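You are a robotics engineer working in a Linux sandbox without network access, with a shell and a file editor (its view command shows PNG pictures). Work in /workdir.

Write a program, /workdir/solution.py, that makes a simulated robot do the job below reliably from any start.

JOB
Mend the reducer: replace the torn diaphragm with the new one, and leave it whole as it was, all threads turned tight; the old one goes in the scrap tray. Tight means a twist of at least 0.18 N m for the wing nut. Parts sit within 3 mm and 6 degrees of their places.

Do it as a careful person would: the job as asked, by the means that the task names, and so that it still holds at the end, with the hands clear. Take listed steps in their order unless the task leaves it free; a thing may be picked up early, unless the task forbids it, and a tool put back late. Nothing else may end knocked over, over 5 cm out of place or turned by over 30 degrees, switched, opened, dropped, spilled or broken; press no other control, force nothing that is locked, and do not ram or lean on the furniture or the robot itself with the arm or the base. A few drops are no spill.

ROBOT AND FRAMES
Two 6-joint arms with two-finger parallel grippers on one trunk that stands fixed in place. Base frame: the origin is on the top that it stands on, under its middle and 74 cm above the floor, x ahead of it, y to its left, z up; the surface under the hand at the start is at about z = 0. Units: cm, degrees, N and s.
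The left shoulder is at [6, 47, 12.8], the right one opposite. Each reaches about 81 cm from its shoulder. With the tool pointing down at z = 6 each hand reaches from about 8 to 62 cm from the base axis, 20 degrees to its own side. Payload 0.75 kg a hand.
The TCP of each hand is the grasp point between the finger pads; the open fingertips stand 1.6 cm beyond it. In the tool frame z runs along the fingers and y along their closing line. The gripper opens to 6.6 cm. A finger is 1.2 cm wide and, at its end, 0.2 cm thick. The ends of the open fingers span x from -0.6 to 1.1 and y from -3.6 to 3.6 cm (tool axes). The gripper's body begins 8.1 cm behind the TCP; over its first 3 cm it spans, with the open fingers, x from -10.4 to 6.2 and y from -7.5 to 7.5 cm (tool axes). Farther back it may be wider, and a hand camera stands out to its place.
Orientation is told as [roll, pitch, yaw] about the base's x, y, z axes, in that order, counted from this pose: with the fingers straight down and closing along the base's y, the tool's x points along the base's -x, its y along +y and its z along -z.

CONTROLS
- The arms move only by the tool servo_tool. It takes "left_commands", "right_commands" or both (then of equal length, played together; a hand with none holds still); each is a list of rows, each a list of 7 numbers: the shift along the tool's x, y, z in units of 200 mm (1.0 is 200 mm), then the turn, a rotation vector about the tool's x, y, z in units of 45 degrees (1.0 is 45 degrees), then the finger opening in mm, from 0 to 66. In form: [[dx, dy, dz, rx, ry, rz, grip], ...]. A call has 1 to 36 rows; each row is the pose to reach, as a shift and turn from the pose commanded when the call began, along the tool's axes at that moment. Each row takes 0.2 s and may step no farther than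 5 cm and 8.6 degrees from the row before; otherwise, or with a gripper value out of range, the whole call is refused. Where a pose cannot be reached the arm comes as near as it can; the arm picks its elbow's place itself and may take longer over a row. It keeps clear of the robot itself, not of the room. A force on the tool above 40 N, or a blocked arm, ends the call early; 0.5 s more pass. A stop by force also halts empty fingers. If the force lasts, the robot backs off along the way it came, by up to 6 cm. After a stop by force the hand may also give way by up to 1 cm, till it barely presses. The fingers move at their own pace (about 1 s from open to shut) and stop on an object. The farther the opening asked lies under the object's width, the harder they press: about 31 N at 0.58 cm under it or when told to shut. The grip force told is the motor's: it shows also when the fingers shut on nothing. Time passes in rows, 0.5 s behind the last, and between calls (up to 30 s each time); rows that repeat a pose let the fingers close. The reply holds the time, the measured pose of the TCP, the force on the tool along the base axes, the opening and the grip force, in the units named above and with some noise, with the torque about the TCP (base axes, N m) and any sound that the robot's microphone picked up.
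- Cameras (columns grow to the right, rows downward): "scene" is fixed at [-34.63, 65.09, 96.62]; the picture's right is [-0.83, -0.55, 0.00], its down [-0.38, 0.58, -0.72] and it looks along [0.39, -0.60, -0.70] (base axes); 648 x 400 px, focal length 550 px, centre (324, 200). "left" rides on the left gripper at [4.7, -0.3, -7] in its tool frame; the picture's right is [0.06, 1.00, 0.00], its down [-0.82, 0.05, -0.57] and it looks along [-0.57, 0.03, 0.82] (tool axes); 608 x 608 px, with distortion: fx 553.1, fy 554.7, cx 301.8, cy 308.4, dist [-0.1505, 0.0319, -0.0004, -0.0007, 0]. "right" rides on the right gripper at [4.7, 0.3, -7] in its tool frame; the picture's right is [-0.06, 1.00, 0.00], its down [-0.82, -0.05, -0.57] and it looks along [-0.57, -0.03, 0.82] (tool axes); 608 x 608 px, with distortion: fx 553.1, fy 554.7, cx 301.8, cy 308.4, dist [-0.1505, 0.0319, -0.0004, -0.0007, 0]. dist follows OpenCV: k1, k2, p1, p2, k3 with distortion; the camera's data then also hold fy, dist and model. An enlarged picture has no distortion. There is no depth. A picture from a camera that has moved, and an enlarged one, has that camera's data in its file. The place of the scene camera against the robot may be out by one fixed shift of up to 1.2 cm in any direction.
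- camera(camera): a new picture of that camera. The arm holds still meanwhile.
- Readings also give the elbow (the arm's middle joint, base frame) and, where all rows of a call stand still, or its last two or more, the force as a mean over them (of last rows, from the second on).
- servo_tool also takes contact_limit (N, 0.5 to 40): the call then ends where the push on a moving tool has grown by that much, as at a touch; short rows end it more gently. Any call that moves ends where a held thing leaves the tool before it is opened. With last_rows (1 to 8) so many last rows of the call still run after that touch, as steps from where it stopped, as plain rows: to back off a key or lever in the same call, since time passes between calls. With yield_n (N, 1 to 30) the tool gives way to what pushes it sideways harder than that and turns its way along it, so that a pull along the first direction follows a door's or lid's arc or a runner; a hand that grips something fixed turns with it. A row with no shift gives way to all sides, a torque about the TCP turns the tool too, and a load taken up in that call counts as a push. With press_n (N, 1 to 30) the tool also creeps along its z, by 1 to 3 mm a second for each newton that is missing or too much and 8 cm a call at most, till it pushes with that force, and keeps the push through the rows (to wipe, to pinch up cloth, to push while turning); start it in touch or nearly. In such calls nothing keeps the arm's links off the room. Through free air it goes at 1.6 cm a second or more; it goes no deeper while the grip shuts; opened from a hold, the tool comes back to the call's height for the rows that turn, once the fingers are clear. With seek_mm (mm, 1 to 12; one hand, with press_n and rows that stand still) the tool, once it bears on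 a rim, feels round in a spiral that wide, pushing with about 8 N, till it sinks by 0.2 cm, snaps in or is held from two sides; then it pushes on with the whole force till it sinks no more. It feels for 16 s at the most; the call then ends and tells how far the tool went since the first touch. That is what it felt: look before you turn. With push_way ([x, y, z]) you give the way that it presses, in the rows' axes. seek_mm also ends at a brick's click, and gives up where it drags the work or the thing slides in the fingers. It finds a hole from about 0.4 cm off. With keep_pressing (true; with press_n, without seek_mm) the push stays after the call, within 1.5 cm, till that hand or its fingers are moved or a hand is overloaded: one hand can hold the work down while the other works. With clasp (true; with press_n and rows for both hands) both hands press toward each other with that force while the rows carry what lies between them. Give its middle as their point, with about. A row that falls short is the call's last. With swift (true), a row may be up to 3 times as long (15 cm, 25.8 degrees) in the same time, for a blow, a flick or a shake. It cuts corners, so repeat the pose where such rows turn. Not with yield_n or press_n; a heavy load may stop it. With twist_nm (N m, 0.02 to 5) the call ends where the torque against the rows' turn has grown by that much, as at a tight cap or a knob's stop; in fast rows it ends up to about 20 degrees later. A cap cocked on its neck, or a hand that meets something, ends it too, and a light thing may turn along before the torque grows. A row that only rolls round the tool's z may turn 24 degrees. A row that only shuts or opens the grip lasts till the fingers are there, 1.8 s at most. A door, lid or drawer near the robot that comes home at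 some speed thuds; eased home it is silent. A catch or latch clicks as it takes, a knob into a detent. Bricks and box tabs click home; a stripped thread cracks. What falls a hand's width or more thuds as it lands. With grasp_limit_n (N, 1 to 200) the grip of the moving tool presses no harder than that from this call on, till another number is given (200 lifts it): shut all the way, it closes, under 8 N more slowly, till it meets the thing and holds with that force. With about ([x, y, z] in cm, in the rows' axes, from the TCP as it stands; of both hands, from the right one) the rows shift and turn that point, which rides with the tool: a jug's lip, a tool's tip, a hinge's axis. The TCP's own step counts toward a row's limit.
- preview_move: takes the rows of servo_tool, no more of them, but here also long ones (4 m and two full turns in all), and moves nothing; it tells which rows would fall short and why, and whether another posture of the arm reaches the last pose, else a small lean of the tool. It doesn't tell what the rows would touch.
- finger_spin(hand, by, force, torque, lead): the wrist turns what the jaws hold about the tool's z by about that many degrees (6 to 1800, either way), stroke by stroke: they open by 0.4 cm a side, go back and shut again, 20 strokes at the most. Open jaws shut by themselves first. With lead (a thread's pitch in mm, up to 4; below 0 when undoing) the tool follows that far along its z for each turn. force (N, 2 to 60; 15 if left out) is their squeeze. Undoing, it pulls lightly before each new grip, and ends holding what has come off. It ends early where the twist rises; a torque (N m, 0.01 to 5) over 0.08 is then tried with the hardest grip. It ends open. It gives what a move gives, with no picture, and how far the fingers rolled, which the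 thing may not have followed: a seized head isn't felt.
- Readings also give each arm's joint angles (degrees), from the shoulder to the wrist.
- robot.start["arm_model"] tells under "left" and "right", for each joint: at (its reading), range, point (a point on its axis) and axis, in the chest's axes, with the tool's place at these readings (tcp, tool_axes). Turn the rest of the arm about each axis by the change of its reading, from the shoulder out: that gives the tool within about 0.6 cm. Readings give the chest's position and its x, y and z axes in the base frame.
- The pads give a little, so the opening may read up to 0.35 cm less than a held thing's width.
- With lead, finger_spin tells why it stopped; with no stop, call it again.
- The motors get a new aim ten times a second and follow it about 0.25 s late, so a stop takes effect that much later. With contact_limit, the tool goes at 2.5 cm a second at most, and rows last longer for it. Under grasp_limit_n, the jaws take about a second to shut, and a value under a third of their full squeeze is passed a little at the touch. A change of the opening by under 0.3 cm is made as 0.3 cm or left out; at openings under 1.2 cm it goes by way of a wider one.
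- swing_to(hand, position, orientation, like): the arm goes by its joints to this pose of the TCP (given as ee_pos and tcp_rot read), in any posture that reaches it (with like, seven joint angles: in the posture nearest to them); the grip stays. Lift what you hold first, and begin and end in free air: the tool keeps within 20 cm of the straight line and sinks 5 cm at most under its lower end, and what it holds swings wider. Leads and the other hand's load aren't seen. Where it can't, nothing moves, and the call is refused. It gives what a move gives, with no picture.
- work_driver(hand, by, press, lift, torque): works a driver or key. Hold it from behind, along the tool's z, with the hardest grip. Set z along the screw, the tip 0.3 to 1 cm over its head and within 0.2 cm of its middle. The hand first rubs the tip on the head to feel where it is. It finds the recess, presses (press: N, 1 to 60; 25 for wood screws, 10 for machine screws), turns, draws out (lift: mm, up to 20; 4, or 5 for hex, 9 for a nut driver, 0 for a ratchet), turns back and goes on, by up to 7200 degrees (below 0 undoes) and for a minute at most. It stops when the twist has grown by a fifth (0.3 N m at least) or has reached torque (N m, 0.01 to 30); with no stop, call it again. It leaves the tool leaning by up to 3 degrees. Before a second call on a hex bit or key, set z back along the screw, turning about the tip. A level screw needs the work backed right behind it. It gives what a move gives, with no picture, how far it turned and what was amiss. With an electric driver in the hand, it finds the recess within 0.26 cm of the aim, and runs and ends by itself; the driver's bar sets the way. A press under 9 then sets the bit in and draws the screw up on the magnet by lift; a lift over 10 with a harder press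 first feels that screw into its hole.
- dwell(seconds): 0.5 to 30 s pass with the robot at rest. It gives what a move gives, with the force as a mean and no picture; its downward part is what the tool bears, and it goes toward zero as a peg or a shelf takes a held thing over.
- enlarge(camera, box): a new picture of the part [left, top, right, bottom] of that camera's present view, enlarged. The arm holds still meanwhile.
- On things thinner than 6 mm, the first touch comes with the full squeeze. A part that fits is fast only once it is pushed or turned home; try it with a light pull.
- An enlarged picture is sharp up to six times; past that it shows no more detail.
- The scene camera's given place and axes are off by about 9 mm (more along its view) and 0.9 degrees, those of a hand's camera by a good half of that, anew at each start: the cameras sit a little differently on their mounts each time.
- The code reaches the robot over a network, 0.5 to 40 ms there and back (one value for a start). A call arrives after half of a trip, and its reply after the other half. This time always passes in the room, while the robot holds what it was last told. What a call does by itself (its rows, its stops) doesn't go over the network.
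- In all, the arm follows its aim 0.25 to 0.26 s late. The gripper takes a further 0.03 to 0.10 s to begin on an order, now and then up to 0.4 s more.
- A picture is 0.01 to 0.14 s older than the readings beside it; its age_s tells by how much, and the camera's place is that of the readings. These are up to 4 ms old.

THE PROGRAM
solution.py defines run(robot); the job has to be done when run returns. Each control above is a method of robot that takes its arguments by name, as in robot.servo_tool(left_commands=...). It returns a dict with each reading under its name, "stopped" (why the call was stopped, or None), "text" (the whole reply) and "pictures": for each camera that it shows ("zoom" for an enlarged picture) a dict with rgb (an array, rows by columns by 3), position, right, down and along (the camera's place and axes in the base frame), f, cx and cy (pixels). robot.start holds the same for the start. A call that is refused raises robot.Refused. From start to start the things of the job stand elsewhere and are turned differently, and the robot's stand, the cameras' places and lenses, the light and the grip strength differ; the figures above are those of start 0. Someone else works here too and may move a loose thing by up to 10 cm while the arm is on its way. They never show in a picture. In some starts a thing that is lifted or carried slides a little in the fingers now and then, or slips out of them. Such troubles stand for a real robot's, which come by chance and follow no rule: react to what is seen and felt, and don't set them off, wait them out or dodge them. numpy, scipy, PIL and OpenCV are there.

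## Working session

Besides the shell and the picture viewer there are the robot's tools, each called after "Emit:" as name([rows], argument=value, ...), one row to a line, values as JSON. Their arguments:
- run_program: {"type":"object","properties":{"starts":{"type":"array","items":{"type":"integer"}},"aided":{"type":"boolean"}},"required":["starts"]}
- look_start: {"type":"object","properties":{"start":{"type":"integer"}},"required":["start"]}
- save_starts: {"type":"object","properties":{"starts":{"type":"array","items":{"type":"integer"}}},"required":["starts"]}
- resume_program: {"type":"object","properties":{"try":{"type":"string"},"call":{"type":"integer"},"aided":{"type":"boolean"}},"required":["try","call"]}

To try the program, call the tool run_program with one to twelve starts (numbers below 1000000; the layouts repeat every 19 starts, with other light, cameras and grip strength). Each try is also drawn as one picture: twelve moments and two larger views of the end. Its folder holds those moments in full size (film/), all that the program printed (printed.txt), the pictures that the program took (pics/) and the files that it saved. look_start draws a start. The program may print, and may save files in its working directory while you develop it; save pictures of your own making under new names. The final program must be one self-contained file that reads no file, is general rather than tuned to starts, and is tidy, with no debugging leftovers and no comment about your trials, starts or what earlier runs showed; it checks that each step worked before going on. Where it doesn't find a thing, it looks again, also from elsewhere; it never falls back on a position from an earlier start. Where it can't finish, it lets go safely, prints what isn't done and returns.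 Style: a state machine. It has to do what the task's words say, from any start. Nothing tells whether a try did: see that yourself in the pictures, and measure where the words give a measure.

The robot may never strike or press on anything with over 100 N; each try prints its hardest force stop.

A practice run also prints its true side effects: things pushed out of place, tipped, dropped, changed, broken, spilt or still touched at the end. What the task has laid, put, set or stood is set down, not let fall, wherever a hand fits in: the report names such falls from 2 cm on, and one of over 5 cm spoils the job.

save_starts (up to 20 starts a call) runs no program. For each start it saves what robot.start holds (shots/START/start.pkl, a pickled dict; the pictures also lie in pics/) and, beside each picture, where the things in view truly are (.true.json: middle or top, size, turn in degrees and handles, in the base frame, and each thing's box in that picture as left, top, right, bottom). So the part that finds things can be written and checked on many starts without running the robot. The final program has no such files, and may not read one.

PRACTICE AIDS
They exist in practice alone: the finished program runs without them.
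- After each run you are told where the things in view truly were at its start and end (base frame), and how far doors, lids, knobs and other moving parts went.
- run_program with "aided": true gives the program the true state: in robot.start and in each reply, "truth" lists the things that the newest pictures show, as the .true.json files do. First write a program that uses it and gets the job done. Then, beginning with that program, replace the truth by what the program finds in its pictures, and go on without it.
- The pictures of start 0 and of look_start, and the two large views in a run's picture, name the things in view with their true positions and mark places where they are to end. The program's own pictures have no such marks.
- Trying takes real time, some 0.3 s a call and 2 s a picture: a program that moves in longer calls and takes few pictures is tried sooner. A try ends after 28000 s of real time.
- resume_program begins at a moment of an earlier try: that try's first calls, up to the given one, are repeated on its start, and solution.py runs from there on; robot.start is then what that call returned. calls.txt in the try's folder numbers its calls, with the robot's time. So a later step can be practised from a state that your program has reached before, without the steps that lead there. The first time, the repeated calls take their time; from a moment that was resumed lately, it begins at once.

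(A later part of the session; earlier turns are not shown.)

```bash
cd /workdir && cat src/geom.py
```

```text
import collections
import contextlib
import enum
import itertools

import cv2
import numpy as np
from scipy.optimize import least_squares
from scipy.spatial import ConvexHull
from scipy.spatial.transform import Rotation

# ---------------------------------------------------------------- poses (4 x 4, cm and degrees)


def pose(place=(0, 0, 0), axes=None):
    out = np.eye(4)
    out[:3, 3] = place
    if axes is not None:
        out[:3, :3] = axes
    return out


def turn(vector):
    return Rotation.from_rotvec(np.asarray(vector, float), degrees=True).as_matrix()


def flat(x, y, z=0.0, yaw=0.0):
    return pose((x, y, z), turn((0, 0, yaw)))


def inv(p):
    return pose(-p[:3, :3].T @ p[:3, 3], p[:3, :3].T)


def apply(p, points):
    return np.asarray(points, float) @ p[:3, :3].T + p[:3, 3]


def step_pose(step):
    return pose(step[:3], turn(step[3:]))


def pose_step(p):
    return np.r_[p[:3, 3], Rotation.from_matrix(p[:3, :3]).as_rotvec(degrees=True)]


def yaw_of(p):
    return np.degrees(np.arctan2(p[1, 0] - p[0, 1], p[0, 0] + p[1, 1]))


def tilt_of(p):
    return np.degrees(np.arccos(np.clip(p[2, 2], -1, 1)))


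def wrap(angle, period=360.0):
    return (angle + period / 2) % period - period / 2


def norm(v):
    return float(np.linalg.norm(v))


def ramp(value, none, full):
    return np.clip((value - none) / (full - none), 0, 1)


# ---------------------------------------------------------------- shapes made of convex solids


def lathe(profile, centre=(0, 0), sides=48, phase=0.0):
    """Corners of a solid turned about z; the profile lists (radius, height)."""
    a = np.radians(phase + np.arange(sides) * 360 / sides)
    return np.vstack([np.c_[centre[0] + r * np.cos(a), centre[1] + r * np.sin(a), np.full(sides, z)]
                      for r, z in profile])


def prism(outline, low, high):
    return np.array([(x, y, z) for z in (low, high) for x, y in outline], float)


def slab(half_x, half_y, low, high):
    return prism([(-half_x, -half_y), (half_x, -half_y), (half_x, half_y), (-half_x, half_y)], low, high)


def paired(corners):
    """A solid and its twin half a turn round."""
    return [corners, corners * (-1, -1, 1)]


class Shape:
    """Convex solids; those in `drawn` give edges to look for, and all of them hide what lies behind.

    The points in `patch` lie on its surface where that has the named colour."""

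    def __init__(self, drawn, plain=(), colour=None, patch=None, crease=32.0):
        self.colour, self.patch = colour, patch
        self.planes, self.spheres, edges, first = [], [], [], 0
        for k, corners in enumerate(list(drawn) + list(plain)):
            hull = ConvexHull(corners)
            self.planes.append(np.unique(hull.equations.round(5), axis=0))
            middle = (corners.max(0) + corners.min(0)) / 2
            self.spheres.append((middle, np.linalg.norm(corners - middle, axis=1).max()))
            if k < len(drawn):
                for face, others in enumerate(hull.neighbors):
                    for away, other in enumerate(others):
                        n1, n2 = hull.equations[face, :3], hull.equations[other, :3]
                        if other > face and n1 @ n2 < 0.99999:
                            edges.append(np.r_[np.delete(hull.simplices[face], away) + first, n1, n2, k])
                first += len(corners)
        if edges:
            edges = np.array(edges)
            self.corners = np.vstack(drawn)
            self.ends = edges[:, :2].astype(int)
            self.n1, self.n2, self.owner = edges[:, 2:5], edges[:, 5:8], edges[:, 8]
            self.sharp = (self.n1 * self.n2).sum(1) < np.cos(np.radians(crease))

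    def hides(self, eye, points, owners=-1):
        """Which of the points are hidden from the eye (both in the shape's frame) or lie on another solid."""
        rays = points - eye
        length = np.linalg.norm(rays, axis=1)
        hidden, owners = np.zeros(len(points), bool), np.broadcast_to(owners, len(points))
        for k, (planes, (middle, radius)) in enumerate(zip(self.planes, self.spheres)):
            along = rays @ (middle - eye) / length
            near = np.flatnonzero(~hidden & (norm(middle - eye) ** 2 - along ** 2 < radius ** 2))
            if len(near):
                height = planes[:, :3] @ eye + planes[:, 3] + np.where(owners[near, None] == k, 0.004, -0.004)
                slope = rays[near] @ planes[:, :3].T
                t = -height / np.where(np.abs(slope) < 1e-9, 1e-9, slope)
                enter = np.where(slope < 0, t, 0).max(1)
                leave = np.where(slope >= 0, t, np.inf).min(1)
                hidden[near] = (enter < leave) & (enter < 1)
        return hidden

    def outline(self, eye, spacing):
        """Points on the edges that show from the eye, about `spacing` radians apart, and their directions."""
        a, b = self.corners[self.ends[:, 0]], self.corners[self.ends[:, 1]]
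        front1, front2 = ((eye - a) * self.n1).sum(1) > 0, ((eye - a) * self.n2).sum(1) > 0
        shown = np.flatnonzero((front1 != front2) | (self.sharp & front1))
        a, b = a[shown], b[shown]
        span = np.linalg.norm(np.cross(a - eye, b - eye), axis=1) / ((a - eye) * (b - eye)).sum(1).clip(1e-3)
        total = np.r_[0, np.cumsum(span.clip(1e-6, 2))]
        marks = np.arange(spacing / 2, total[-1], spacing)
        k = np.searchsorted(total, marks) - 1
        part = (marks - total[k]) / (total[k + 1] - total[k])
        points = a[k] + part[:, None] * (b[k] - a[k])
        seen = ~self.hides(eye, points, self.owner[shown][k])
        return points[seen], ((b - a) / np.linalg.norm(b - a, axis=1)[:, None])[k][seen]


# ---------------------------------------------------------------- pictures


class View:
    """One picture with its lens. All poses handed to it are in the camera's frame."""

    def __init__(self, picture):
        self.rgb = np.ascontiguousarray(picture["rgb"])
        self.focal = np.array([picture["f"], picture.get("fy", picture["f"])], float)
        self.centre = np.array([picture["cx"], picture["cy"]], float) - 0.5
        self.dist = np.array(picture.get("dist", np.zeros(5)), float)
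        self.size = np.array(self.rgb.shape[1::-1])
        self.told = pose(picture["position"], Rotation.from_matrix(
            np.array([picture["right"], picture["down"], picture["along"]], float).T).as_matrix())
        self.smooth = cv2.GaussianBlur(self.rgb.astype(np.float32), (0, 0), 0.8)
        r, g, b = cv2.split(100 * np.sqrt(self.smooth / 255 + 0.02))
        self.tone = cv2.merge([(r + g + b) / 3, 0.9 * (r - b), 1.3 * (g - (r + b) / 2)])

    def coloured(self, name):
        """How much each pixel has the colour, from 0 to 1."""
        r, g, b = cv2.split(self.smooth)
        if name == "red":
            return ramp((r - np.maximum(g, b)) / (r + 20), 0.2, 0.35)
        if name == "blue":
            return ramp((b - np.maximum(r, g)) / (b + 20), 0.2, 0.35)
        if name == "brass":
            return ramp((g - b) / (r + 20), 0.18, 0.32) * ramp(r - g, -5, 5)
        if name == "pale":
            return ramp(r / np.percentile(r, 97), 0.45, 0.7) * ramp(g / (r + 1), 0.6, 0.75)
        return ramp(np.maximum(r, b), 150, 110) * ramp(np.abs(r - b) / (r + b + 20), 0.25, 0.15)

    def project(self, points):
        x, y = (points[:, :2] / points[:, 2:].clip(0.5)).T.clip(-1.3, 1.3)
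        k1, k2, p1, p2, k3 = self.dist
        rr = x * x + y * y
        gain = 1 + rr * (k1 + rr * (k2 + rr * k3))
        return np.c_[x * gain + 2 * p1 * x * y + p2 * (rr + 2 * x * x),
                     y * gain + p1 * (rr + 2 * y * y) + 2 * p2 * x * y] * self.focal + self.centre

    def rays(self, pixels):
        lens = np.array([[self.focal[0], 0, self.centre[0]], [0, self.focal[1], self.centre[1]], [0, 0, 1]])
        plane = cv2.undistortPoints(np.asarray(pixels, float).reshape(-1, 1, 2), lens, self.dist)[:, 0]
        return np.c_[plane, np.ones(len(plane))]

    def inside(self, pixels, margin=3):
        return ((pixels > margin) & (pixels < self.size - 1 - margin)).all(1)

    def shown(self, points, blockers):
        """The points' pixels, and which of them are in plain sight."""
        pixels = self.project(points)
        keep = self.inside(pixels)
        for other, other_at in blockers:
            back = inv(other_at)
            keep[keep] = ~other.hides(back[:3, 3], apply(back, points[keep]))
        return pixels, keep

    def patch(self, shape, at, blockers):
        """The pixels that should have the shape's colour."""
        if shape.colour is None:
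            return np.zeros((0, 2), int)
        pixels, keep = self.shown(apply(at, shape.patch), [*blockers, (shape, at)])
        return np.round(pixels[keep]).astype(int)

    def edges(self, shape, at, blockers=(), gap=4.0):
        """Visible edge points of a shape: in its own frame, in the picture, and their normals there."""
        points, ways = shape.outline(inv(at)[:3, 3], gap / self.focal[0])
        seen = apply(at, points)
        pixels, keep = self.shown(seen, blockers)
        ahead = self.project(seen + 0.01 * ways @ at[:3, :3].T) - pixels
        normals = ahead[:, ::-1] * (1, -1) / np.linalg.norm(ahead, axis=1).clip(1e-9)[:, None]
        return points[keep], pixels[keep], normals[keep]

    def nearest_edges(self, pixels, normals, reach):
        """Offset along each normal of the likeliest edge within reach, and its strength from 0 to 1."""
        span = int(np.ceil(reach)) + 2
        steps = np.arange(-span, span + 1, dtype=float)
        line = pixels[:, None] + steps[None, :, None] * normals[:, None]
        side = (normals[:, ::-1] * (1, -1))[:, None]
        profile = sum(cv2.remap(self.tone, (line + s * side).astype(np.float32), None, cv2.INTER_LINEAR,
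                                borderMode=cv2.BORDER_REPLICATE) for s in (-1.5, 0, 1.5)) / 3
        slope = np.linalg.norm(profile[:, 2:] - profile[:, :-2], axis=2) / 2
        left, mid, right = slope[:, :-2], slope[:, 1:-1], slope[:, 2:]
        strength = np.where((mid > left) & (mid >= right), mid ** 2 / (mid ** 2 + 1.5 ** 2), 0)
        best = (strength * np.exp(-0.5 * (steps[2:-2] / (0.7 * reach)) ** 2)).argmax(1)
        rows = np.arange(len(pixels))
        left, mid, right = left[rows, best], mid[rows, best], right[rows, best]
        fine = 0.5 * (right - left) / (2 * mid - left - right).clip(1e-6)
        return steps[2:-2][best] + fine.clip(-0.5, 0.5), strength[rows, best]

    def fit(self, shape, at, sigma, blockers=(), reach=8.0):
        """Settles a shape's edges on the picture's, keeping within about sigma (own frame) of the start."""
        start, prior = at, np.diag(1 / np.square(np.asarray(sigma, float)))
        found = Fit(at)
        for near in np.r_[np.geomspace(reach, 2.0, 6), 2.0]:
            points, pixels, normals = self.edges(shape, at, blockers)
            if len(points) < 12:
                return Fit(at)
            offset, strength = self.nearest_edges(pixels, normals, near)
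            goal = pixels + offset[:, None] * normals
            slopes = np.stack([((self.project(apply(at @ step_pose(s), points)) - pixels) * normals).sum(1)
                               for s in 0.01 * np.eye(6)], axis=1) / 0.01
            for _ in range(3):
                miss = ((goal - self.project(apply(at, points))) * normals).sum(1)
                weight = 0.25 * strength ** 2 / (1 + (miss / (0.4 * near)) ** 2) ** 2
                info = slopes.T @ (slopes * weight[:, None])
                at = at @ step_pose(np.linalg.solve(
                    info + prior, slopes.T @ (weight * miss) - prior @ pose_step(inv(start) @ at)))
            found = Fit(at, float(np.mean(strength * np.exp(-0.5 * (miss / 1.0) ** 2))), len(points), info)
        return found

    def response(self, shrink):
        """For each of twelve edge directions, how much each pixel looks like such an edge."""
        small = cv2.resize(self.tone, None, fx=1 / shrink, fy=1 / shrink, interpolation=cv2.INTER_AREA)
        gx, gy = cv2.Sobel(small, cv2.CV_32F, 1, 0) / 8, cv2.Sobel(small, cv2.CV_32F, 0, 1) / 8
        xx, xy, yy = (gx * gx).sum(2), (gx * gy).sum(2), (gy * gy).sum(2)
        maps = []
        for a in np.arange(12) * np.pi / 12:
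            power = xx * np.cos(a) ** 2 + 2 * xy * np.cos(a) * np.sin(a) + yy * np.sin(a) ** 2
            like = (power / (xx + yy + 1e-6)) ** 4 * (xx + yy) / (xx + yy + 2.0 ** 2)
            like = cv2.GaussianBlur(cv2.dilate(like.astype(np.float32), np.ones((2, 2))), (0, 0), 0.8)
            maps.append(like - 0.7 * cv2.blur(like, (9, 9)))
        return maps

    def search(self, shape, guesses, window, sigma, blockers=(), shrink=3, tries=4):
        """Slides each guess in its own plane by up to `window` pixels, then fits the best few and keeps the best."""
        span, colour = int(window / shrink), self.coloured(shape.colour)
        maps = self.response(shrink) + [cv2.resize(colour, None, fx=1 / shrink, fy=1 / shrink, interpolation=cv2.INTER_AREA)]
        maps = [cv2.copyMakeBorder(m, span, span + 1, span, span + 1, cv2.BORDER_CONSTANT, value=0) for m in maps]

        def tally(kinds, pixels):
            cells = np.round((pixels + 0.5) / shrink - 0.5).astype(int)
            return sum(maps[k][v:v + 2 * span + 1, u:u + 2 * span + 1] for k, (u, v) in zip(kinds, cells))

        ranked = []
        for at in guesses:
            points, pixels, normals = self.edges(shape, at, blockers)
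            if len(points) < 12:
                continue
            pick = np.linspace(0, len(points) - 1, min(len(points), 220)).astype(int)
            bins = np.round(np.arctan2(normals[pick, 1], normals[pick, 0]) / np.pi * 12).astype(int) % 12
            patch = self.patch(shape, at, blockers)
            votes = tally(bins, pixels[pick]) / (len(pick) + 15) * (1 + 2 * tally([12] * len(patch), patch) / (len(patch) + 1))
            middle = apply(at, points).mean(0)
            for _ in range(2):
                v, u = np.unravel_index(votes.argmax(), votes.shape)
                ray = self.rays(self.project(middle[None]) + shrink * np.array([u - span, v - span]))[0]
                ranked.append((votes[v, u], pose(ray * (middle @ at[:3, 2]) / (ray @ at[:3, 2]) - middle) @ at))
                votes[max(v - 4, 0):v + 5, max(u - 4, 0):u + 5] = -np.inf
        ranked.sort(key=lambda item: -item[0])
        fits = [self.fit(shape, at, sigma, blockers, 3.0 * shrink) for _, at in ranked[:tries]]
        for fit in fits:
            u, v = self.patch(shape, fit.at, blockers).T
            fit.colour = float(colour[v, u].mean()) if len(u) else 0.5 if shape.colour else 1.0
        return max(fits, key=lambda fit: fit.merit, default=Fit(np.eye(4)))


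class Fit:
    """A shape's pose in a picture, the share of its edges that were found, their number, and its certainty."""

    def __init__(self, at, score=0.0, count=0, info=None):
        self.at, self.score, self.count, self.colour = at, score, count, 1.0
        self.info = np.zeros((6, 6)) if info is None else info

    @property
    def merit(self):
        return self.score * self.count / (self.count + 15) * (0.4 + 0.6 * min(1.0, self.colour / 0.7))
```

```bash
cd /workdir && cat src/models.py src/chain.py devlib.py t17.py
```

```text
from geom import *

# ---------------------------------------------------------------- the parts (own frames: origin under the middle, z up)

STUD_Y, STUD_TOP = 6.6, 7.1
SEAT_Z, FLANGE_Z, LUG_TOP = 4.6, 5.0, 5.6       # where diaphragm, cover and nuts rest
THREAD_TOP, PITCH = 6.23, 0.1                   # where a nut rests before its thread takes
THREAD_TURNS = (THREAD_TOP - LUG_TOP) / PITCH
TRAY_FLOOR, LEAFLET_TOP = 0.4, 26.5


def along_x(corners, y, z):
    """A turned solid laid over, so that its axis points along -x."""
    return np.c_[-corners[:, 2], corners[:, 0] + y, corners[:, 1] + z]


def ring(radius, z, centre=(0, 0), sides=48):
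    """A wafer that only adds a round edge."""
    return lathe([(radius, z), (radius, z + 0.012)], centre, sides)


def rounded(half_x, half_y, radius, low, high):
    return prism([(x * (half_x - radius + radius * np.cos(a)), y * (half_y - radius + radius * np.sin(a)))
                  for x in (-1, 1) for y in (-1, 1) for a in np.radians([0, 30, 60, 90])], low, high)


def lugs(low, high):
    a = np.radians(np.linspace(16, 90, 5))
    side = [(1.67, 4.55)] + list(zip(0.43 + 0.6 * np.cos(a), 6.89 + 0.6 * np.sin(a)))
    return paired(prism(side + [(-x, y) for x, y in side], low, high))


def base_solids():
    bolts = [lathe([(0.61, 0.3), (0.61, 0.74)], (x, y), 6, 30) for x in (-3.7, 3.7) for y in (-7.2, 7.2)]
    studs = paired(lathe([(0.3, 4.9), (0.3, STUD_TOP - 0.15), (0.19, STUD_TOP)], (0, STUD_Y), 14))
    solenoid = along_x(lathe([(1.34, 4), (1.34, 7.0), (1.15, 7.2)], sides=20), -2.0, 1.9)
    return [slab(4.99, 8.48, 0, 0.37), *bolts, *studs, solenoid]


def cover_solids(low):
    return [lathe([(5.2, low), (5.2, 0.6), (4.0, 1.3), (1.6, 2.3)], sides=64), *lugs(low, 0.6),
            lathe([(1.59, 2.0), (1.59, 4.0), (1.4, 4.2)], sides=36)]


def nut_solids():
    wing = [(0.5, 0.12), (1.15, 0.36), (1.55, 1.08), (1.46, 1.59), (1.04, 1.67), (0.5, 0.83)]
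    return [lathe([(0.7, 0), (0.7, 0.85)], sides=24), ring(0.335, 0.85, sides=16),
            *paired(np.array([(x, y, z) for y, z in wing for x in (-0.14, 0.14)]))]


def diaphragm(colour):
    solids = [lathe([(4.2, 0), (4.2, 0.24)], sides=64), ring(2.21, 0.4),
              lathe([(0.61, 0.4), (0.61, 2.05), (0.56, 2.1)], sides=24)]
    return Shape(solids, [], colour, lathe([(2.8, 0.3), (3.7, 0.3)], sides=12))


def leaflet():
    sheet = np.array([(x + thick, y, z) for x, z in ((-9.65, 0), (4.9, LEAFLET_TOP)) for y in (-21, 21) for thick in (0, 0.03)])
    margins = [(-9.75 + 14.55 * part, y, LEAFLET_TOP * part) for part in np.linspace(0.04, 0.96, 7) for y in (-19.7, -6.5, 6.5, 19.7)]
    return Shape([sheet, slab(9.6, 21, 0, 0.03)], [], "pale", np.array(margins))


def fingers(gap):
    """Both fingers in the tool's frame."""
    corners = [(0.83, 0, 1.64), (0.83, 0.13, 1.64), (-0.18, 0, 1.7), (-0.18, 0.13, 1.7),
               (1.97, 0.6, -4.36), (1.97, 2.98, -4.36), (-2.64, 0.68, -4.3), (-2.64, 2.98, -4.3)]
    return Shape([(np.array(corners) + (0, gap / 2, 0)) * (1, side, 1) for side in (-1, 1)], crease=170)


BODY_FILL = [lathe([(4.9, 0.4), (4.9, 3.9)], sides=24),
             along_x(lathe([(0.8, 4), (0.8, 5.7), (0.45, 7.2)], sides=8), 2.1, 2.4)]
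SOLENOID = along_x(lathe([(1.4, 5.9), (1.4, 6.6)], sides=8), -2.0, 1.9)
CLOSED = Shape(base_solids() + [c + (0, 0, FLANGE_Z) for c in cover_solids(-1.0)], BODY_FILL, "blue", SOLENOID)
OPEN = Shape(base_solids() + [lathe([(5.2, 4.15), (5.2, FLANGE_Z)], sides=64), *lugs(3.8, FLANGE_Z),
                              ring(4.43, FLANGE_Z, sides=64)], BODY_FILL, "blue", SOLENOID)
COVER = Shape(cover_solids(0.0) + paired(ring(0.36, 0.6, (0, STUD_Y), 16)), [], "pale", lathe([(4.6, 1.05), (3.0, 1.8)], sides=10))
NUT = Shape(nut_solids(), [], "brass", np.vstack([lathe([(0.52, 0.88), (0.73, 0.45)], sides=10),
                                                  [(x, y, 1.0) for x in (-0.16, 0.16) for y in (-1.1, 1.1)]]))
TORN, FRESH, LEAFLET = diaphragm("dark"), diaphragm("red"), leaflet()
TRAY = Shape([rounded(6.47, 7.47, 1.0, 0, 2.65), rounded(6.23, 7.23, 0.8, 2.65, 2.662)], [], "red",
             np.array([(x, y, 2.7) for x in (-5.2, -2, 2, 5.2) for y in (-6.2, -2, 2, 6.2)]))
from geom import *

# ---------------------------------------------------------------- the arm's kinematics

DOWN = np.diag([-1.0, 1.0, -1.0])
JOINTS = [0, 1, 3, 4, 5, 6]


def told_pose(reply, side):
    angles = reply[side + "_tcp_rot"]
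    return pose(reply[side + "_ee_pos"], Rotation.from_euler("xyz", angles, degrees=True).as_matrix() @ DOWN)


def gap_between(goal, now):
    """Shift and turn, along the base's axes, that lead from one pose to the other."""
    return np.r_[goal[:3, 3] - now[:3, 3], Rotation.from_matrix(goal[:3, :3] @ now[:3, :3].T).as_rotvec(degrees=True)]


class Chain:
    def __init__(self, start, side):
        model = start["arm_model"][side]
        self.at = np.array(model["at"], float)[JOINTS]
        self.range = np.array(model["range"], float)[JOINTS]
        self.points = np.array(model["point"], float)[JOINTS] + start["chest position"]
        axes = np.array(model["axis"], float)[JOINTS]
        self.axes = axes / np.linalg.norm(axes, axis=1)[:, None]
        self.tool = pose(np.add(model["tcp"], start["chest position"]),
                         Rotation.from_matrix(np.array(model["tool_axes"], float).T).as_matrix())

    def frames(self, q):
        """The tool's pose, and each joint's axis and a point on it."""
        spins = Rotation.from_rotvec(self.axes * (q - self.at)[:, None], degrees=True).as_matrix()
        total, axes, points = np.eye(4), [], []
        for spin, axis, point in zip(spins, self.axes, self.points):
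            axes.append(total[:3, :3] @ axis)
            points.append(apply(total, point))
            total = total @ pose(point - spin @ point, spin)
        return total @ self.tool, np.array(axes), np.array(points)

    def forward(self, q):
        return self.frames(q)[0]

    def slopes(self, q):
        tool, axes, points = self.frames(q)
        return tool, np.vstack([np.radians(np.cross(axes, tool[:3, 3] - points)).T, axes.T])

    def inverse(self, goal, q):
        q = np.array(q, float)
        for _ in range(40):
            tool, slopes = self.slopes(q)
            change = np.linalg.solve(slopes.T @ slopes + 1e-5 * np.eye(6), slopes.T @ gap_between(goal, tool))
            q += change * min(1.0, 15.0 / max(norm(change), 1e-9))
            if norm(change) < 1e-4:
                break
        return q

    def read(self, reply, side):
        """Joint angles from a reply; the finer pose reading makes up for their rounding."""
        q = np.array(reply[side + "_joint angles"], float)[JOINTS]
        tool, slopes = self.slopes(q)
        weight = 1 / np.array([0.01, 0.01, 0.01, 0.04, 0.04, 0.04])
        a = slopes * weight[:, None]
        return q + np.linalg.solve(a.T @ a + np.eye(6) / 0.04 ** 2,
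                                   a.T @ (gap_between(told_pose(reply, side), tool) * weight))
import inspect, pickle, time as _time
from PIL import Image, ImageDraw
np.set_printoptions(suppress=True,linewidth=200,precision=2)
CALLS=[]; DUMPS=[0]; STAGE=['']; NCALL=[0]; LAST=[None]
def log(*a):
    f=lambda x: '%.2f/%d/c%.1f'%(x.score,x.count,x.colour) if isinstance(x,Fit) else '%.2f'%x if isinstance(x,float) else str(x)
    with open('log.txt','a') as o: print('[%d c%d]'%(DUMPS[0],NCALL[0]),*map(f,a),file=o)
def dump(view,items,tag):
    im=Image.fromarray(view.rgb); d=ImageDraw.Draw(im); sh,at=items[0]
    if at[2,3]>1:
        for u,v in view.edges(sh,at,items[1:],4)[1]: d.point([(u,v),(u+1,v)],fill=(0,255,0))
    im.save('d%03d_%s.jpg'%(DUMPS[0],tag),quality=85); DUMPS[0]+=1
class Spy:
    def __init__(s,robot): s.r=robot; s.start=robot.start; s.Refused=robot.Refused; s.seen={}
    def __getattr__(s,name):
        def f(**k):
            NCALL[0]+=1; r=getattr(s.r,name)(**k); LAST[0]=r
            if name!='camera': CALLS.append((NCALL[0],k,{a:b for a,b in r.items() if a not in('pictures','truth','text')},[f.function for f in inspect.stack(0)[1:6]]))
            if r.get('sound'): log('SOUND',r['sound'])
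            if r.get('stopped') and 'twist' not in r['stopped']: log('STOPPED',r['stopped'][:150])
            if name=='camera':
                for t in r.get('truth') or []:
                    if t['name'] in('scrap','lid','white spirit bottle'): continue
                    c=np.array([*t['centre'],t['yaw'],t.get('tilt',0)],float); old=s.seen.setdefault(t['name'],[])
                    if not any(norm((c-o)*(1,1,1,0,0.1))<0.3 for o in old[-3:]): old.append(c); log('   truth',t['name'],c)
            return r
        return f
def _look(self):
    v=_old_look(self); r=LAST[0]; pic=r['pictures'][self.side]
    m=dict(n=DUMPS[0],call=NCALL[0],side=self.side,q=self.q,errors=self.errors,mount=self.mount,tool=self.tool,gap=self.gap,held=self.held and self.held.name,hold=self.hold,truth=r.get('truth'),time=r.get('time'),stage=STAGE[0],pic={k:x for k,x in pic.items() if k!='rgb'})
    pickle.dump(m,open('meta.pkl','ab'))
    return v
_old_look=Arm.look; Arm.look=_look
def run(robot):
    job=Job(Spy(robot))
    try: job.run()
    finally: pickle.dump((CALLS,{k:v for k,v in robot.start.items() if k!='pictures'}),open('calls.pkl','wb')); log('end',LAST[0].get('time'),'cpu',_time.process_time())
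from dev import *
from arm import *
np.set_printoptions(suppress=True,precision=2,linewidth=220)
d=f'runs/{sys.argv[1]}'
C,start=pickle.load(open(d+'/calls.pkl','rb')); M=[]
f=open(d+'/meta.pkl','rb')
try:
    while True: M.append(pickle.load(f))
except EOFError: pass
class R: pass
r=R(); r.start=start; arms={s:Arm(r,s) for s in('left','right')}
lo,hi=int(sys.argv[2]),int(sys.argv[3]); prev={}
for n,k,rep,st in C:
    side='left' if 'left_commands' in k else 'right'; a=arms[side]; a.note(rep)
    if lo<=n<=hi:
        m=[m for m in M if m['side']==side and m['call']>hi]; m=m[0] if m else [m for m in M if m['side']==side][-1]
        a.errors=m['errors']; t=a.tool
        print(n,[f for f in st if f not in('send','play')][0][:8].ljust(8),t[:3,3],'tilt %.1f'%tilt_of(t@pose(axes=DOWN)),'dq',(a.q-prev[side])[:5],'F',a.force,a.gap,'S' if rep['stopped'] else '')
    prev[side]=a.q
```

```bash
cd /workdir && grep -n -E "=====|TROUBLE|entry|pressed|seen|hold|set down" runs/033_start8/log.txt | cut -c1-170 | tail -70
```

```text
112:[45 c351] hold new diaphragm 0.79/627/c1.0 [ -0.03   0.04  -2.71  -0.04  -0.82 108.61] 1.15
114:[47 c357] entry 0.06 [-0.02 -0.    0.26  0.07 -0.47 36.06] [ 1.5 -2.4  3.6]
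115:[47 c358] pressed [-0.03 -0.02  0.02 -0.1  -0.48 36.02] [ 0.15 -0.51  8.52] None
117:[47 c359] hold new diaphragm 0.74/621/c1.0 [ -0.03   0.04  -2.68  -0.65  -0.78 107.7 ] 1.15
118:[48 c359] seen [-0.03 -0.01  0.06 -0.51 -0.13 35.12]
121:[49 c364] TROUBLE the new diaphragm doesn't sit in its place
122:[49 c364] ===== RECOVER
123:[49 c364] ===== SEARCH
124:[49 c364] ===== SEAT_NEW
128:[51 c379] hold new diaphragm 0.81/625/c1.0 [-0.03  0.05 -2.44 -1.75 -2.81 71.83] 1.15
130:[52 c381] hold new diaphragm 0.81/623/c1.0 [-0.03  0.05 -2.44 -1.67 -2.87 72.32] 1.15
132:[54 c387] entry 0.01 [-0.11  0.07  0.21  0.57  0.53 -0.09] [0.1 1.2 3.1]
133:[54 c388] pressed [-0.09  0.04  0.02  0.21  0.5  -0.12] [-0.13 -0.56  7.82] None
135:[54 c389] hold new diaphragm 0.77/608/c1.0 [-0.03  0.05 -2.39 -2.31 -3.86 71.78] 1.15
136:[55 c389] seen [-0.08  0.04  0.07 -0.83  0.12 -0.64]
138:[56 c394] ===== REFIT_COVER
142:[58 c398] TROUBLE the cover is no longer where it was
143:[58 c398] ===== RECOVER
144:[58 c401] ===== SEARCH
145:[58 c401] ===== REFIT_COVER
149:[60 c417] hold cover 0.76/532/c0.7 [ -0.07   0.06  -4.44   1.14  -0.52 179.73] 3.15
151:[61 c422] hold cover 0.63/529/c0.6 [ -0.07   0.06  -4.45   1.2   -0.56 179.74] 3.15
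152:[62 c428] entry 0.02 [-0.07  0.07  1.82  0.57  0.29 -0.05] [ 0.5 -2.3  2. ]
153:[62 c429] pressed [-0.07  0.07 -0.07  0.05  0.12 -0.01] [-0.77 -0.26  6.79] None
155:[62 c430] hold cover 0.61/529/c0.7 [ -0.06   0.08  -4.39   1.15  -1.08 179.7 ] 3.15
156:[63 c430] seen [-0.08  0.05 -0.01 -0.29  0.15 -0.04]
158:[64 c435] ===== START_NUTS
162:[66 c451] hold wing nut 0.72/185/c0.7 [  0.02   0.04  -2.03  -0.38   0.11 -89.91] 1.28
164:[67 c454] hold wing nut 0.71/185/c0.8 [  0.     0.04  -2.02  -0.1   -0.11 -89.68] 1.28
165:[68 c463] entry 0.33 [  0.11  -0.2    0.9   -0.4   -0.41 -69.48] [-0.2 -1.  -3.4]
166:[68 c464] pressed [  0.2   -0.48   0.89  -1.07  -1.39 -69.48] [ 0.83 -4.48  5.95] None
169:[68 c465] hold wing nut 0.72/207/c0.9 [  0.01   0.05  -2.     0.73   0.93 -89.7 ] 1.28
170:[69 c465] seen [  0.2   -0.46   0.9   -0.46  -0.26 -69.5 ]
171:[69 c469] hold wing nut 0.72/207/c0.8 [  0.     0.05  -2.01   0.58   0.92 -89.68] 1.28
172:[70 c482] entry 0.35 [  0.13  -0.17   0.92   1.94  -2.59 -69.62] [ 1.8 -5.8  0.8]
173:[70 c483] pressed [  0.27   0.11   0.52   1.65  -4.07 -69.01] [-0.91  0.86  7.58] None
175:[70 c484] hold wing nut 0.36/186/c1.0 [   0.36   -0.06   -2.57    2.55    2.95 -100.07] 1.22
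176:[71 c484] TROUBLE the wing nut isn't made out in the fingers
177:[71 c484] ===== RECOVER
178:[71 c484] ===== SEARCH
179:[71 c484] ===== START_NUTS
181:[71 c486] hold wing nut 0.33/194/c1.0 [   0.25   -0.01   -2.38    0.72   -1.08 -111.19] 1.22
182:[72 c486] TROUBLE the wing nut isn't made out in the fingers
183:[72 c486] ===== RECOVER
184:[72 c486] ===== SEARCH
185:[72 c486] ===== START_NUTS
188:[72 c488] hold wing nut 0.37/188/c1.0 [  0.31  -0.06  -2.49   2.53   3.08 -99.36] 1.22
189:[73 c488] TROUBLE the wing nut isn't made out in the fingers
190:[73 c488] ===== RECOVER
191:[73 c488] ===== SEARCH
192:[73 c488] ===== START_NUTS
194:[73 c490] hold wing nut 0.34/185/c1.0 [  0.32  -0.06  -2.51   2.23   3.09 -99.56] 1.22
195:[74 c490] TROUBLE the wing nut isn't made out in the fingers
196:[74 c490] ===== RECOVER
197:[74 c490] ===== SEARCH
198:[74 c490] ===== START_NUTS
199:[74 c492] hold wing nut 0.36/187/c1.0 [  0.31  -0.06  -2.49   2.45   3.26 -99.55] 1.22
200:[75 c492] TROUBLE the wing nut isn't made out in the fingers
201:[75 c492] ===== RECOVER
202:[75 c492] ===== SEARCH
203:[75 c492] ===== START_NUTS
204:[75 c494] hold wing nut 0.35/190/c1.0 [  0.3   -0.06  -2.48   2.7    2.99 -99.43] 1.22
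205:[76 c494] TROUBLE the wing nut isn't made out in the fingers
206:[76 c494] ===== RECOVER
207:[76 c494] ===== SEARCH
208:[76 c494] ===== START_NUTS
209:[76 c496] hold wing nut 0.36/187/c1.0 [  0.31  -0.06  -2.48   2.66   3.03 -99.46] 1.22
210:[77 c496] TROUBLE the wing nut isn't made out in the fingers
211:[77 c496] ===== GIVE_UP
213:[77 c499] hold wing nut 0.32/193/c1.0 [   0.27   -0.02   -2.39    1.37   -1.52 -110.55] 1.22
```

```bash
cd /workdir && for r in 032_start6 032_start12 032_start4 033_start5 033_start4 033_start13; do echo == $r; grep -E "TROUBLE|entry|pressed|seen |end" runs/$r/log.txt | cut -c1-150; done
```

```text
== 032_start6
[45 c375] entry 0.03 [ 0.03  0.06  0.23  0.07 -0.07 28.4 ] [ 0.7 -2.5  3.4]
[45 c376] pressed [ 0.04 -0.01  0.04  0.02 -0.08 28.44] [ 0.63 -0.52  8.53] None
[46 c377] seen [ 0.04 -0.01  0.06 -0.29 -0.08 28.45]
[51 c407] entry 0.04 [-0.05  0.    1.84  0.64  0.03  0.1 ] [ 1.  -0.1  1.6]
[51 c408] pressed [-0.04 -0.09 -0.01  0.39 -0.01  0.13] [-0.4  -0.54  5.28] None
[52 c409] seen [-0.03 -0.1   0.    0.01 -0.11  0.07]
[57 c440] entry -0.02 [ -0.02   0.11   0.55   0.09  -0.2  -75.97] [ 0.1 -3.9  4. ]
[57 c441] pressed [ -0.01   0.04  -0.03  -0.09  -0.38 -75.94] [ 1.06 -2.37  7.63] None
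[58 c442] seen [ -0.02   0.04  -0.03   0.16  -0.26 -75.88]
[63 c562] entry -0.08 [  0.02   0.09   0.49   0.31   0.12 -34.81] [-0.3 -4.3  3.5]
[63 c563] pressed [  0.05   0.03   0.02   0.02   0.01 -34.75] [-0.06 -1.48  8.56] None
[64 c564] seen [  0.06   0.04  -0.01  -0.21  -0.25 -34.88]
[71 c742] end 1236.00 cpu 33.29
== 032_start12
[44 c397] entry 0.01 [ 0.1   0.03  0.21  0.07 -0.45 30.29] [ 1.  -1.3  4.3]
[44 c398] pressed [ 0.05  0.12  0.03  0.16 -0.44 30.28] [ 0.02 -0.83  8.34] None
[45 c399] seen [ 0.04  0.12  0.04 -0.06 -0.06 29.94]
[50 c428] entry 0.01 [ 0.02 -0.01  1.81  0.16 -0.32  0.15] [0.1 0.5 1.6]
[50 c429] pressed [ 0.    0.08  0.02  0.12 -0.34  0.31] [-0.3  -0.06  4.86] None
[51 c430] seen [-0.01  0.08  0.02  0.08 -0.09  0.31]
[56 c461] entry 0.03 [ -0.01   0.01   0.6   -0.14  -0.35 -70.76] [ 0.  -2.   4.3]
[56 c462] pressed [  0.01  -0.     0.03  -0.22  -0.5  -70.77] [-0.84 -1.5   8.26] None
[57 c463] seen [  0.     0.01   0.01   0.22   0.2  -70.74]
[62 c583] entry 0.04 [-0.01  0.04  0.61 -0.02 -0.4  92.84] [ 0.3 -0.9  2.4]
[62 c584] pressed [ 0.    0.01  0.02 -0.25 -0.32 92.8 ] [ 0.29 -1.11  7.96] None
[63 c585] seen [ 0.04  0.01 -0.01 -0.72  0.24 90.19]
[70 c749] end 1221.70 cpu 32.38
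== 032_start4
[9 c25] TROUBLE the left camera doesn't make out the reducer
[19 c47] TROUBLE the left camera doesn't make out the reducer
[46 c331] TROUBLE the fingers shut on a wing nut's tips
[60 c495] TROUBLE the torn diaphragm slipped out of the fingers
[70 c544] TROUBLE the new diaphragm is no longer where it was
[75 c573] entry -0.08 [-0.05  0.01  0.12  0.09  0.17 43.12] [-1.2  1.   1.1]
[75 c574] pressed [ 0.01 -0.08  0.02 -0.2   0.16 43.18] [-0.17  0.12  8.14] None
[76 c575] seen [ 0.01 -0.07  0.02  0.14  0.17 43.57]
[81 c603] entry -0.06 [-0.1   0.01  1.74  0.    0.44  0.04] [ 2.4 -2.9  1.7]
[81 c604] pressed [-0.19  0.09 -0.1  -0.15  0.33 -0.25] [0.31 0.93 5.6 ] None
[82 c605] seen [-0.14  0.1  -0.03 -0.02 -0.02  0.02]
[87 c641] entry 0.23 [ -0.04  -0.07   0.8   -0.1   -0.19 -52.39] [ 2.3 -3.8  5.8]
[87 c642] pressed [ -0.06  -0.08   0.79  -0.37  -0.4  -52.23] [ 0.38 -3.01  7.9 ] None
[88 c643] seen [ -0.06  -0.07   0.79  -0.13   0.16 -52.37]
[89 c656] entry 0.20 [ -0.02   0.     0.77  -0.05  -0.03 -52.65] [ 1.1 -1.7  4.6]
[89 c657] pressed [ -0.1   -0.01   0.01  -0.38  -2.02 -52.33] [-0.78  2.22  7.82] stopped in row 14 (left hand): it sank and bears again, or is held f
[90 c658] seen [ -0.11   0.02   0.02   0.34   0.37 -51.13]
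[95 c786] entry 0.03 [ -0.05   0.01   0.6    0.11   0.27 -70.42] [ 2.6 -4.2  3.1]
[95 c787] pressed [ -0.06  -0.07   0.07  -0.19  -0.29 -70.43] [ 2.26 -4.05  8.79] None
[96 c788] seen [ -0.02  -0.05   0.1   -0.4   -0.11 -82.81]
[103 c966] end 1584.50 cpu 67.59
== 033_start5
[44 c353] entry 0.05 [-0.05 -0.05  0.25 -0.02  0.3  31.33] [ 1.7 -5.1  3. ]
[44 c354] pressed [-0.02 -0.11  0.   -0.27  0.28 31.35] [ 1.15 -3.51  8.13] None
[45 c355] seen [-0.02 -0.09  0.03  0.29 -0.06 33.94]
[50 c389] entry -0.64 [-0.09  0.13  1.16  0.86  0.34  0.06] [  2.9 -11.2  -3.4]
[50 c390] pressed [-0.03  0.13 -0.11  0.24  0.14 -0.11] [  5.27 -16.16   5.08] None
[51 c391] seen [-0.01  0.12 -0.01  0.01 -0.01  0.5 ]
[56 c423] entry 0.06 [  0.     0.02   0.63   0.15   1.11 -68.75] [ 1.  -1.   3.3]
[56 c424] pressed [  0.05   0.02   0.03   0.03   0.91 -68.76] [ 0.68 -2.18  8.95] None
[57 c425] seen [  0.07   0.03   0.03   0.5    1.35 -69.83]
[62 c529] entry 0.01 [-0.08  0.02  0.58 -0.08  0.45 62.12] [-0.3  1.4  3.9]
[62 c530] pressed [-0.05  0.01  0.07 -0.11  0.17 62.11] [-0.21 -1.28  7.99] None
[63 c531] seen [-0.04 -0.    0.08 -0.26  0.31 62.06]
[69 c667] end 1182.20 cpu 32.08
== 033_start4
[44 c342] entry -0.02 [ 0.01  0.03  0.18  0.33 -0.09 45.28] [-1.3  1.4  1. ]
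[44 c343] pressed [-0.03  0.07  0.04  0.5  -0.04 45.33] [0.2  0.13 8.12] None
[45 c344] seen [-0.03  0.07  0.08  0.14 -0.22 45.92]
[50 c372] entry 0.04 [-0.02  0.06  1.84  0.52  0.42  0.2 ] [ 1.6 -2.9  2.4]
[50 c373] pressed [-0.02  0.06 -0.04  0.33  0.27  0.26] [ 1.43 -1.41  5.93] None
[51 c374] seen [-0.    0.04 -0.02 -0.01 -0.02  0.18]
[56 c405] entry -0.04 [ -0.07  -0.03   0.53  -0.27   0.39 -52.02] [-0.2 -0.9  4.5]
[56 c406] pressed [ -0.12   0.03   0.01  -0.18   0.32 -52.06] [-2.04  1.64  6.64] None
[57 c407] seen [ -0.12   0.04  -0.     0.17   0.18 -51.75]
[62 c501] entry 0.05 [ -0.04   0.     0.62  -0.51  -0.06 -61.8 ] [ 3.1 -2.9  5. ]
[62 c502] pressed [ -0.01  -0.01   0.04  -0.53  -0.39 -61.82] [ 3.36 -1.89  8.6 ] None
[63 c503] seen [  0.    -0.01   0.07  -0.21  -0.74 -63.23]
[70 c646] end 1126.20 cpu 33.49
== 033_start13
[44 c352] entry 0.07 [ 0.02 -0.01  0.27 -1.13 -0.56 18.9 ] [ 1.  -3.8  3.2]
[44 c353] pressed [ 0.   -0.01  0.23 -1.17 -0.63 19.36] [-0.32  2.37  7.59] None
[45 c354] seen [ 0.03 -0.13  0.07  0.2   0.15 19.58]
[50 c383] entry -0.03 [-0.02  0.12  1.77  0.33  0.22  0.24] [ 0.7 -1.6  2. ]
[50 c384] pressed [-0.08  0.11  0.   -0.03  0.18  0.13] [ 1.06 -0.96  4.62] None
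[51 c385] seen [-0.05  0.11  0.01  0.02 -0.33  0.14]
[56 c416] entry 0.04 [  0.07   0.06   0.61   0.25  -0.25 -70.79] [ 2.  -0.8  3.5]
[56 c417] pressed [  0.08   0.02   0.04   0.11  -0.29 -70.87] [ 1.27 -0.56  8.18] None
[57 c418] seen [  0.13   0.05   0.     0.72   0.31 -69.17]
[62 c512] entry -0.09 [  0.05   0.08   0.48  -0.01  -0.64 -77.36] [-0.9 -3.1  3.2]
[62 c513] pressed [  0.04   0.03   0.05  -0.17  -1.01 -77.38] [ 0.56 -1.69  7.68] None
[63 c514] seen [ -0.01   0.03   0.1    0.16   0.05 -75.82]
[69 c664] end 1161.60 cpu 32.31
```

```bash
cd /workdir && cat dev.py | head -60; cat mont.py; ls runs/033_start8/pics | sed -n '60,90p'; for r in 032_start6 032_start12 032_start4 033_start5 033_start4 033_start13 033_start8; do echo == $r; grep -E "truth" runs/$r/log.txt | grep -E "cover|reducer" | awk '{print}' | (head -2; tail -1) | cut -c1-150; done
```

```text
import sys; sys.path.insert(0,'/workdir/src')
from geom import *
import pickle, json
from PIL import Image, ImageDraw
from scipy.optimize import least_squares
def draw(view,items,scale=2,box=None,gap=3):
    box=box or (0,0,*view.size)
    im=Image.fromarray(view.rgb).crop(box); im=im.resize((int(im.width*scale),int(im.height*scale)),Image.BICUBIC); d=ImageDraw.Draw(im)
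    cols=[(0,255,0),(255,0,255),(0,255,255),(255,255,0),(255,0,0),(0,0,255)]
    for k,(sh,at) in enumerate(items):
        if not hasattr(sh,'corners'): continue
        _,px,_=view.edges(sh,at,[it for j,it in enumerate(items) if j!=k],gap)
        for u,v in (px-box[:2]+.5)*scale: d.rectangle([u-.5,v-.5,u+.5,v+.5],fill=cols[k%6])
    return im
def sheet(ims,out,cols=2):
    w=max(i.width for i in ims); h=max(i.height for i in ims)
    W=Image.new('RGB',(w*cols,h*((len(ims)+cols-1)//cols)))
    for k,i in enumerate(ims): W.paste(i,((k%cols)*w,(k//cols)*h))
    W.save(out)
def loadpic(f):
    p=json.load(open(f+'.json')); p['rgb']=np.asarray(Image.open(f+'.png').convert('RGB')); return p
def bundle(make,P,free,data,iters=4,verbose=True,reach=(5,3,2,2)):
    """make(P)->(drawn,plain); data: list of [view,at,blockers]"""
    for it in range(iters):
        sh=Shape(*make(P)); cor=[]
        for v,at,bl in data:
            pts,px,n=v.edges(sh,at,bl); e,t=sh.last
            off,s=v.nearest_edges(px,n,reach[min(it,len(reach)-1)])
            cor.append((sh.ends[e],t,px+off[:,None]*n,n,s))
        x0=np.r_[[P[k] for k in free],np.zeros(6*len(data))]
        def res(x):
            Q=dict(P); Q.update(zip(free,x)); C=np.vstack(make(Q)[0]); out=[(x[:len(free)]-x0[:len(free)])*2, x[len(free):]*0.05]
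            for k,((v,at,bl),(e,t,g,n,s)) in enumerate(zip(data,cor)):
                p=C[e[:,0]]*(1-t[:,None])+C[e[:,1]]*t[:,None]
                out.append(s*((v.project(apply(at@step_pose(x[len(free)+6*k:][:6]),p))-g)*n).sum(1))
            return np.concatenate(out)
        s=least_squares(res,x0,loss='cauchy',f_scale=0.7,max_nfev=12)
        P.update(zip(free,s.x))
        for k,d in enumerate(data): d[1]=d[1]@step_pose(s.x[len(free)+6*k:][:6])
        if verbose: print(it,'median',np.median(np.abs(s.fun)).round(3),{k:round(float(P[k]),3) for k in free})
    return P
import sys
from PIL import Image, ImageDraw
def mont(files,out,cols=2,scale=1.0):
    ims=[Image.open(f).convert('RGB') for f in files]
    if scale!=1: ims=[i.resize((int(i.width*scale),int(i.height*scale)),Image.LANCZOS) for i in ims]
    w=max(i.width for i in ims); h=max(i.height for i in ims)
    W=Image.new('RGB',(w*cols,h*((len(ims)+cols-1)//cols)))
    d=ImageDraw.Draw(W)
    for k,i in enumerate(ims):
        W.paste(i,((k%cols)*w,(k//cols)*h)); d.text(((k%cols)*w+3,(k//cols)*h+3),'/'.join(files[k].split('/')[-3:]),fill=(255,255,0))
    W.save(out)
if __name__=='__main__':
    mont(sys.argv[4:],sys.argv[1],int(sys.argv[2]),float(sys.argv[3]))
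173_left.png
176_left.json
176_left.png
192_right.json
192_right.png
284_right.json
284_right.png
288_right.json
288_right.png
304_left.json
304_left.png
307_left.json
307_left.png
318_left.json
318_left.png
322_left.json
322_left.png
340_right.json
340_right.png
342_right.json
342_right.png
344_right.json
344_right.png
356_right.json
356_right.png
359_right.json
359_right.png
374_right.json
374_right.png
376_right.json
376_right.png
== 032_start6
[0 c5]    truth reducer cover [ 14.5   9.    7.1 -90.    0. ]
[31 c295]    truth reducer cover [ 14.4   8.9  10.2 -90.    1. ]
== 032_start12
[0 c5]    truth reducer cover [ 14.5  14.    7.1 -90.    0. ]
[30 c316]    truth reducer cover [ 14.5  14.   10.2 -89.    1. ]
== 032_start4
[0 c7]    truth reducer cover [ 29.5   9.    7.1 -90.    0. ]
[54 c461]    truth reducer cover [ 29.5   9.1  10.1 -90.    0. ]
== 033_start5
[0 c6]    truth reducer cover [ 24.5  -6.    7.1 -90.    0. ]
[30 c275]    truth reducer cover [ 24.5  -6.   10.3 -90.    0. ]
== 033_start4
[0 c7]    truth reducer cover [ 29.5   9.    7.1 -90.    0. ]
[30 c267]    truth reducer cover [ 29.7   9.1  10.3 -90.    0. ]
== 033_start13
[0 c5]    truth reducer cover [ 14.5  14.    7.1 -90.    0. ]
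[30 c270]    truth reducer cover [ 14.6  13.9  10.3 -90.    0. ]
== 033_start8
[0 c6]    truth reducer cover [ 19.5  -1.    7.1 -90.    0. ]
[33 c275]    truth reducer cover [ 19.6  -1.   10.2 -90.    0. ]
```

```bash
cd /workdir && ls runs/033_start8/pics | grep png | tr '\n' ' '; python3 - <<'E'
from PIL import Image
import glob
fs=['runs/033_start8/pics/454_left.png','runs/033_start8/pics/454_right.png']
import os
print([f for f in fs if os.path.exists(f)])
E
```

```text
000_left.png 000_right.png 000_scene.png 008_scene.png 009_scene.png 010_left.png 014_left.png 016_left.png 019_left.png 021_left.png 024_left.png 028_left.png 031_left.png 035_right.png 039_right.png 041_right.png 044_right.png 046_right.png 049_right.png 053_right.png 056_right.png 060_scene.png 062_left.png 065_scene.png 066_left.png 069_right.png 071_right.png 074_right.png 079_left.png 173_left.png 176_left.png 192_right.png 284_right.png 288_right.png 304_left.png 307_left.png 318_left.png 322_left.png 340_right.png 342_right.png 344_right.png 356_right.png 359_right.png 374_right.png 376_right.png 381_left.png 383_left.png 393_left.png 397_left.png 405_left.png 411_left.png 413_left.png 415_left.png 426_left.png 428_left.png 436_left.png 442_left.png 444_left.png 446_left.png 451_left.png 454_left.png 465_left.png 471_left.png 479_left.png 484_left.png 487_left.png 489_left.png 501_left.png 504_left.png 515_left.png 519_left.png 535_left.png 537_left.png 539_left.png 541_left.png 543_left.png 545_left.png 547_left.png 550_left.png ['runs/033_start8/pics/454_left.png']
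```

```bash
cd /workdir && python3 mont.py tmp/m.png 3 0.8 runs/033_start8/d066_hold.jpg runs/033_start8/d067_hold.jpg runs/033_start8/d068_hold.jpg runs/033_start8/d069_hold.jpg runs/033_start8/d070_hold.jpg runs/033_start8/d072_hold.jpg
```

```text
(no output)
```

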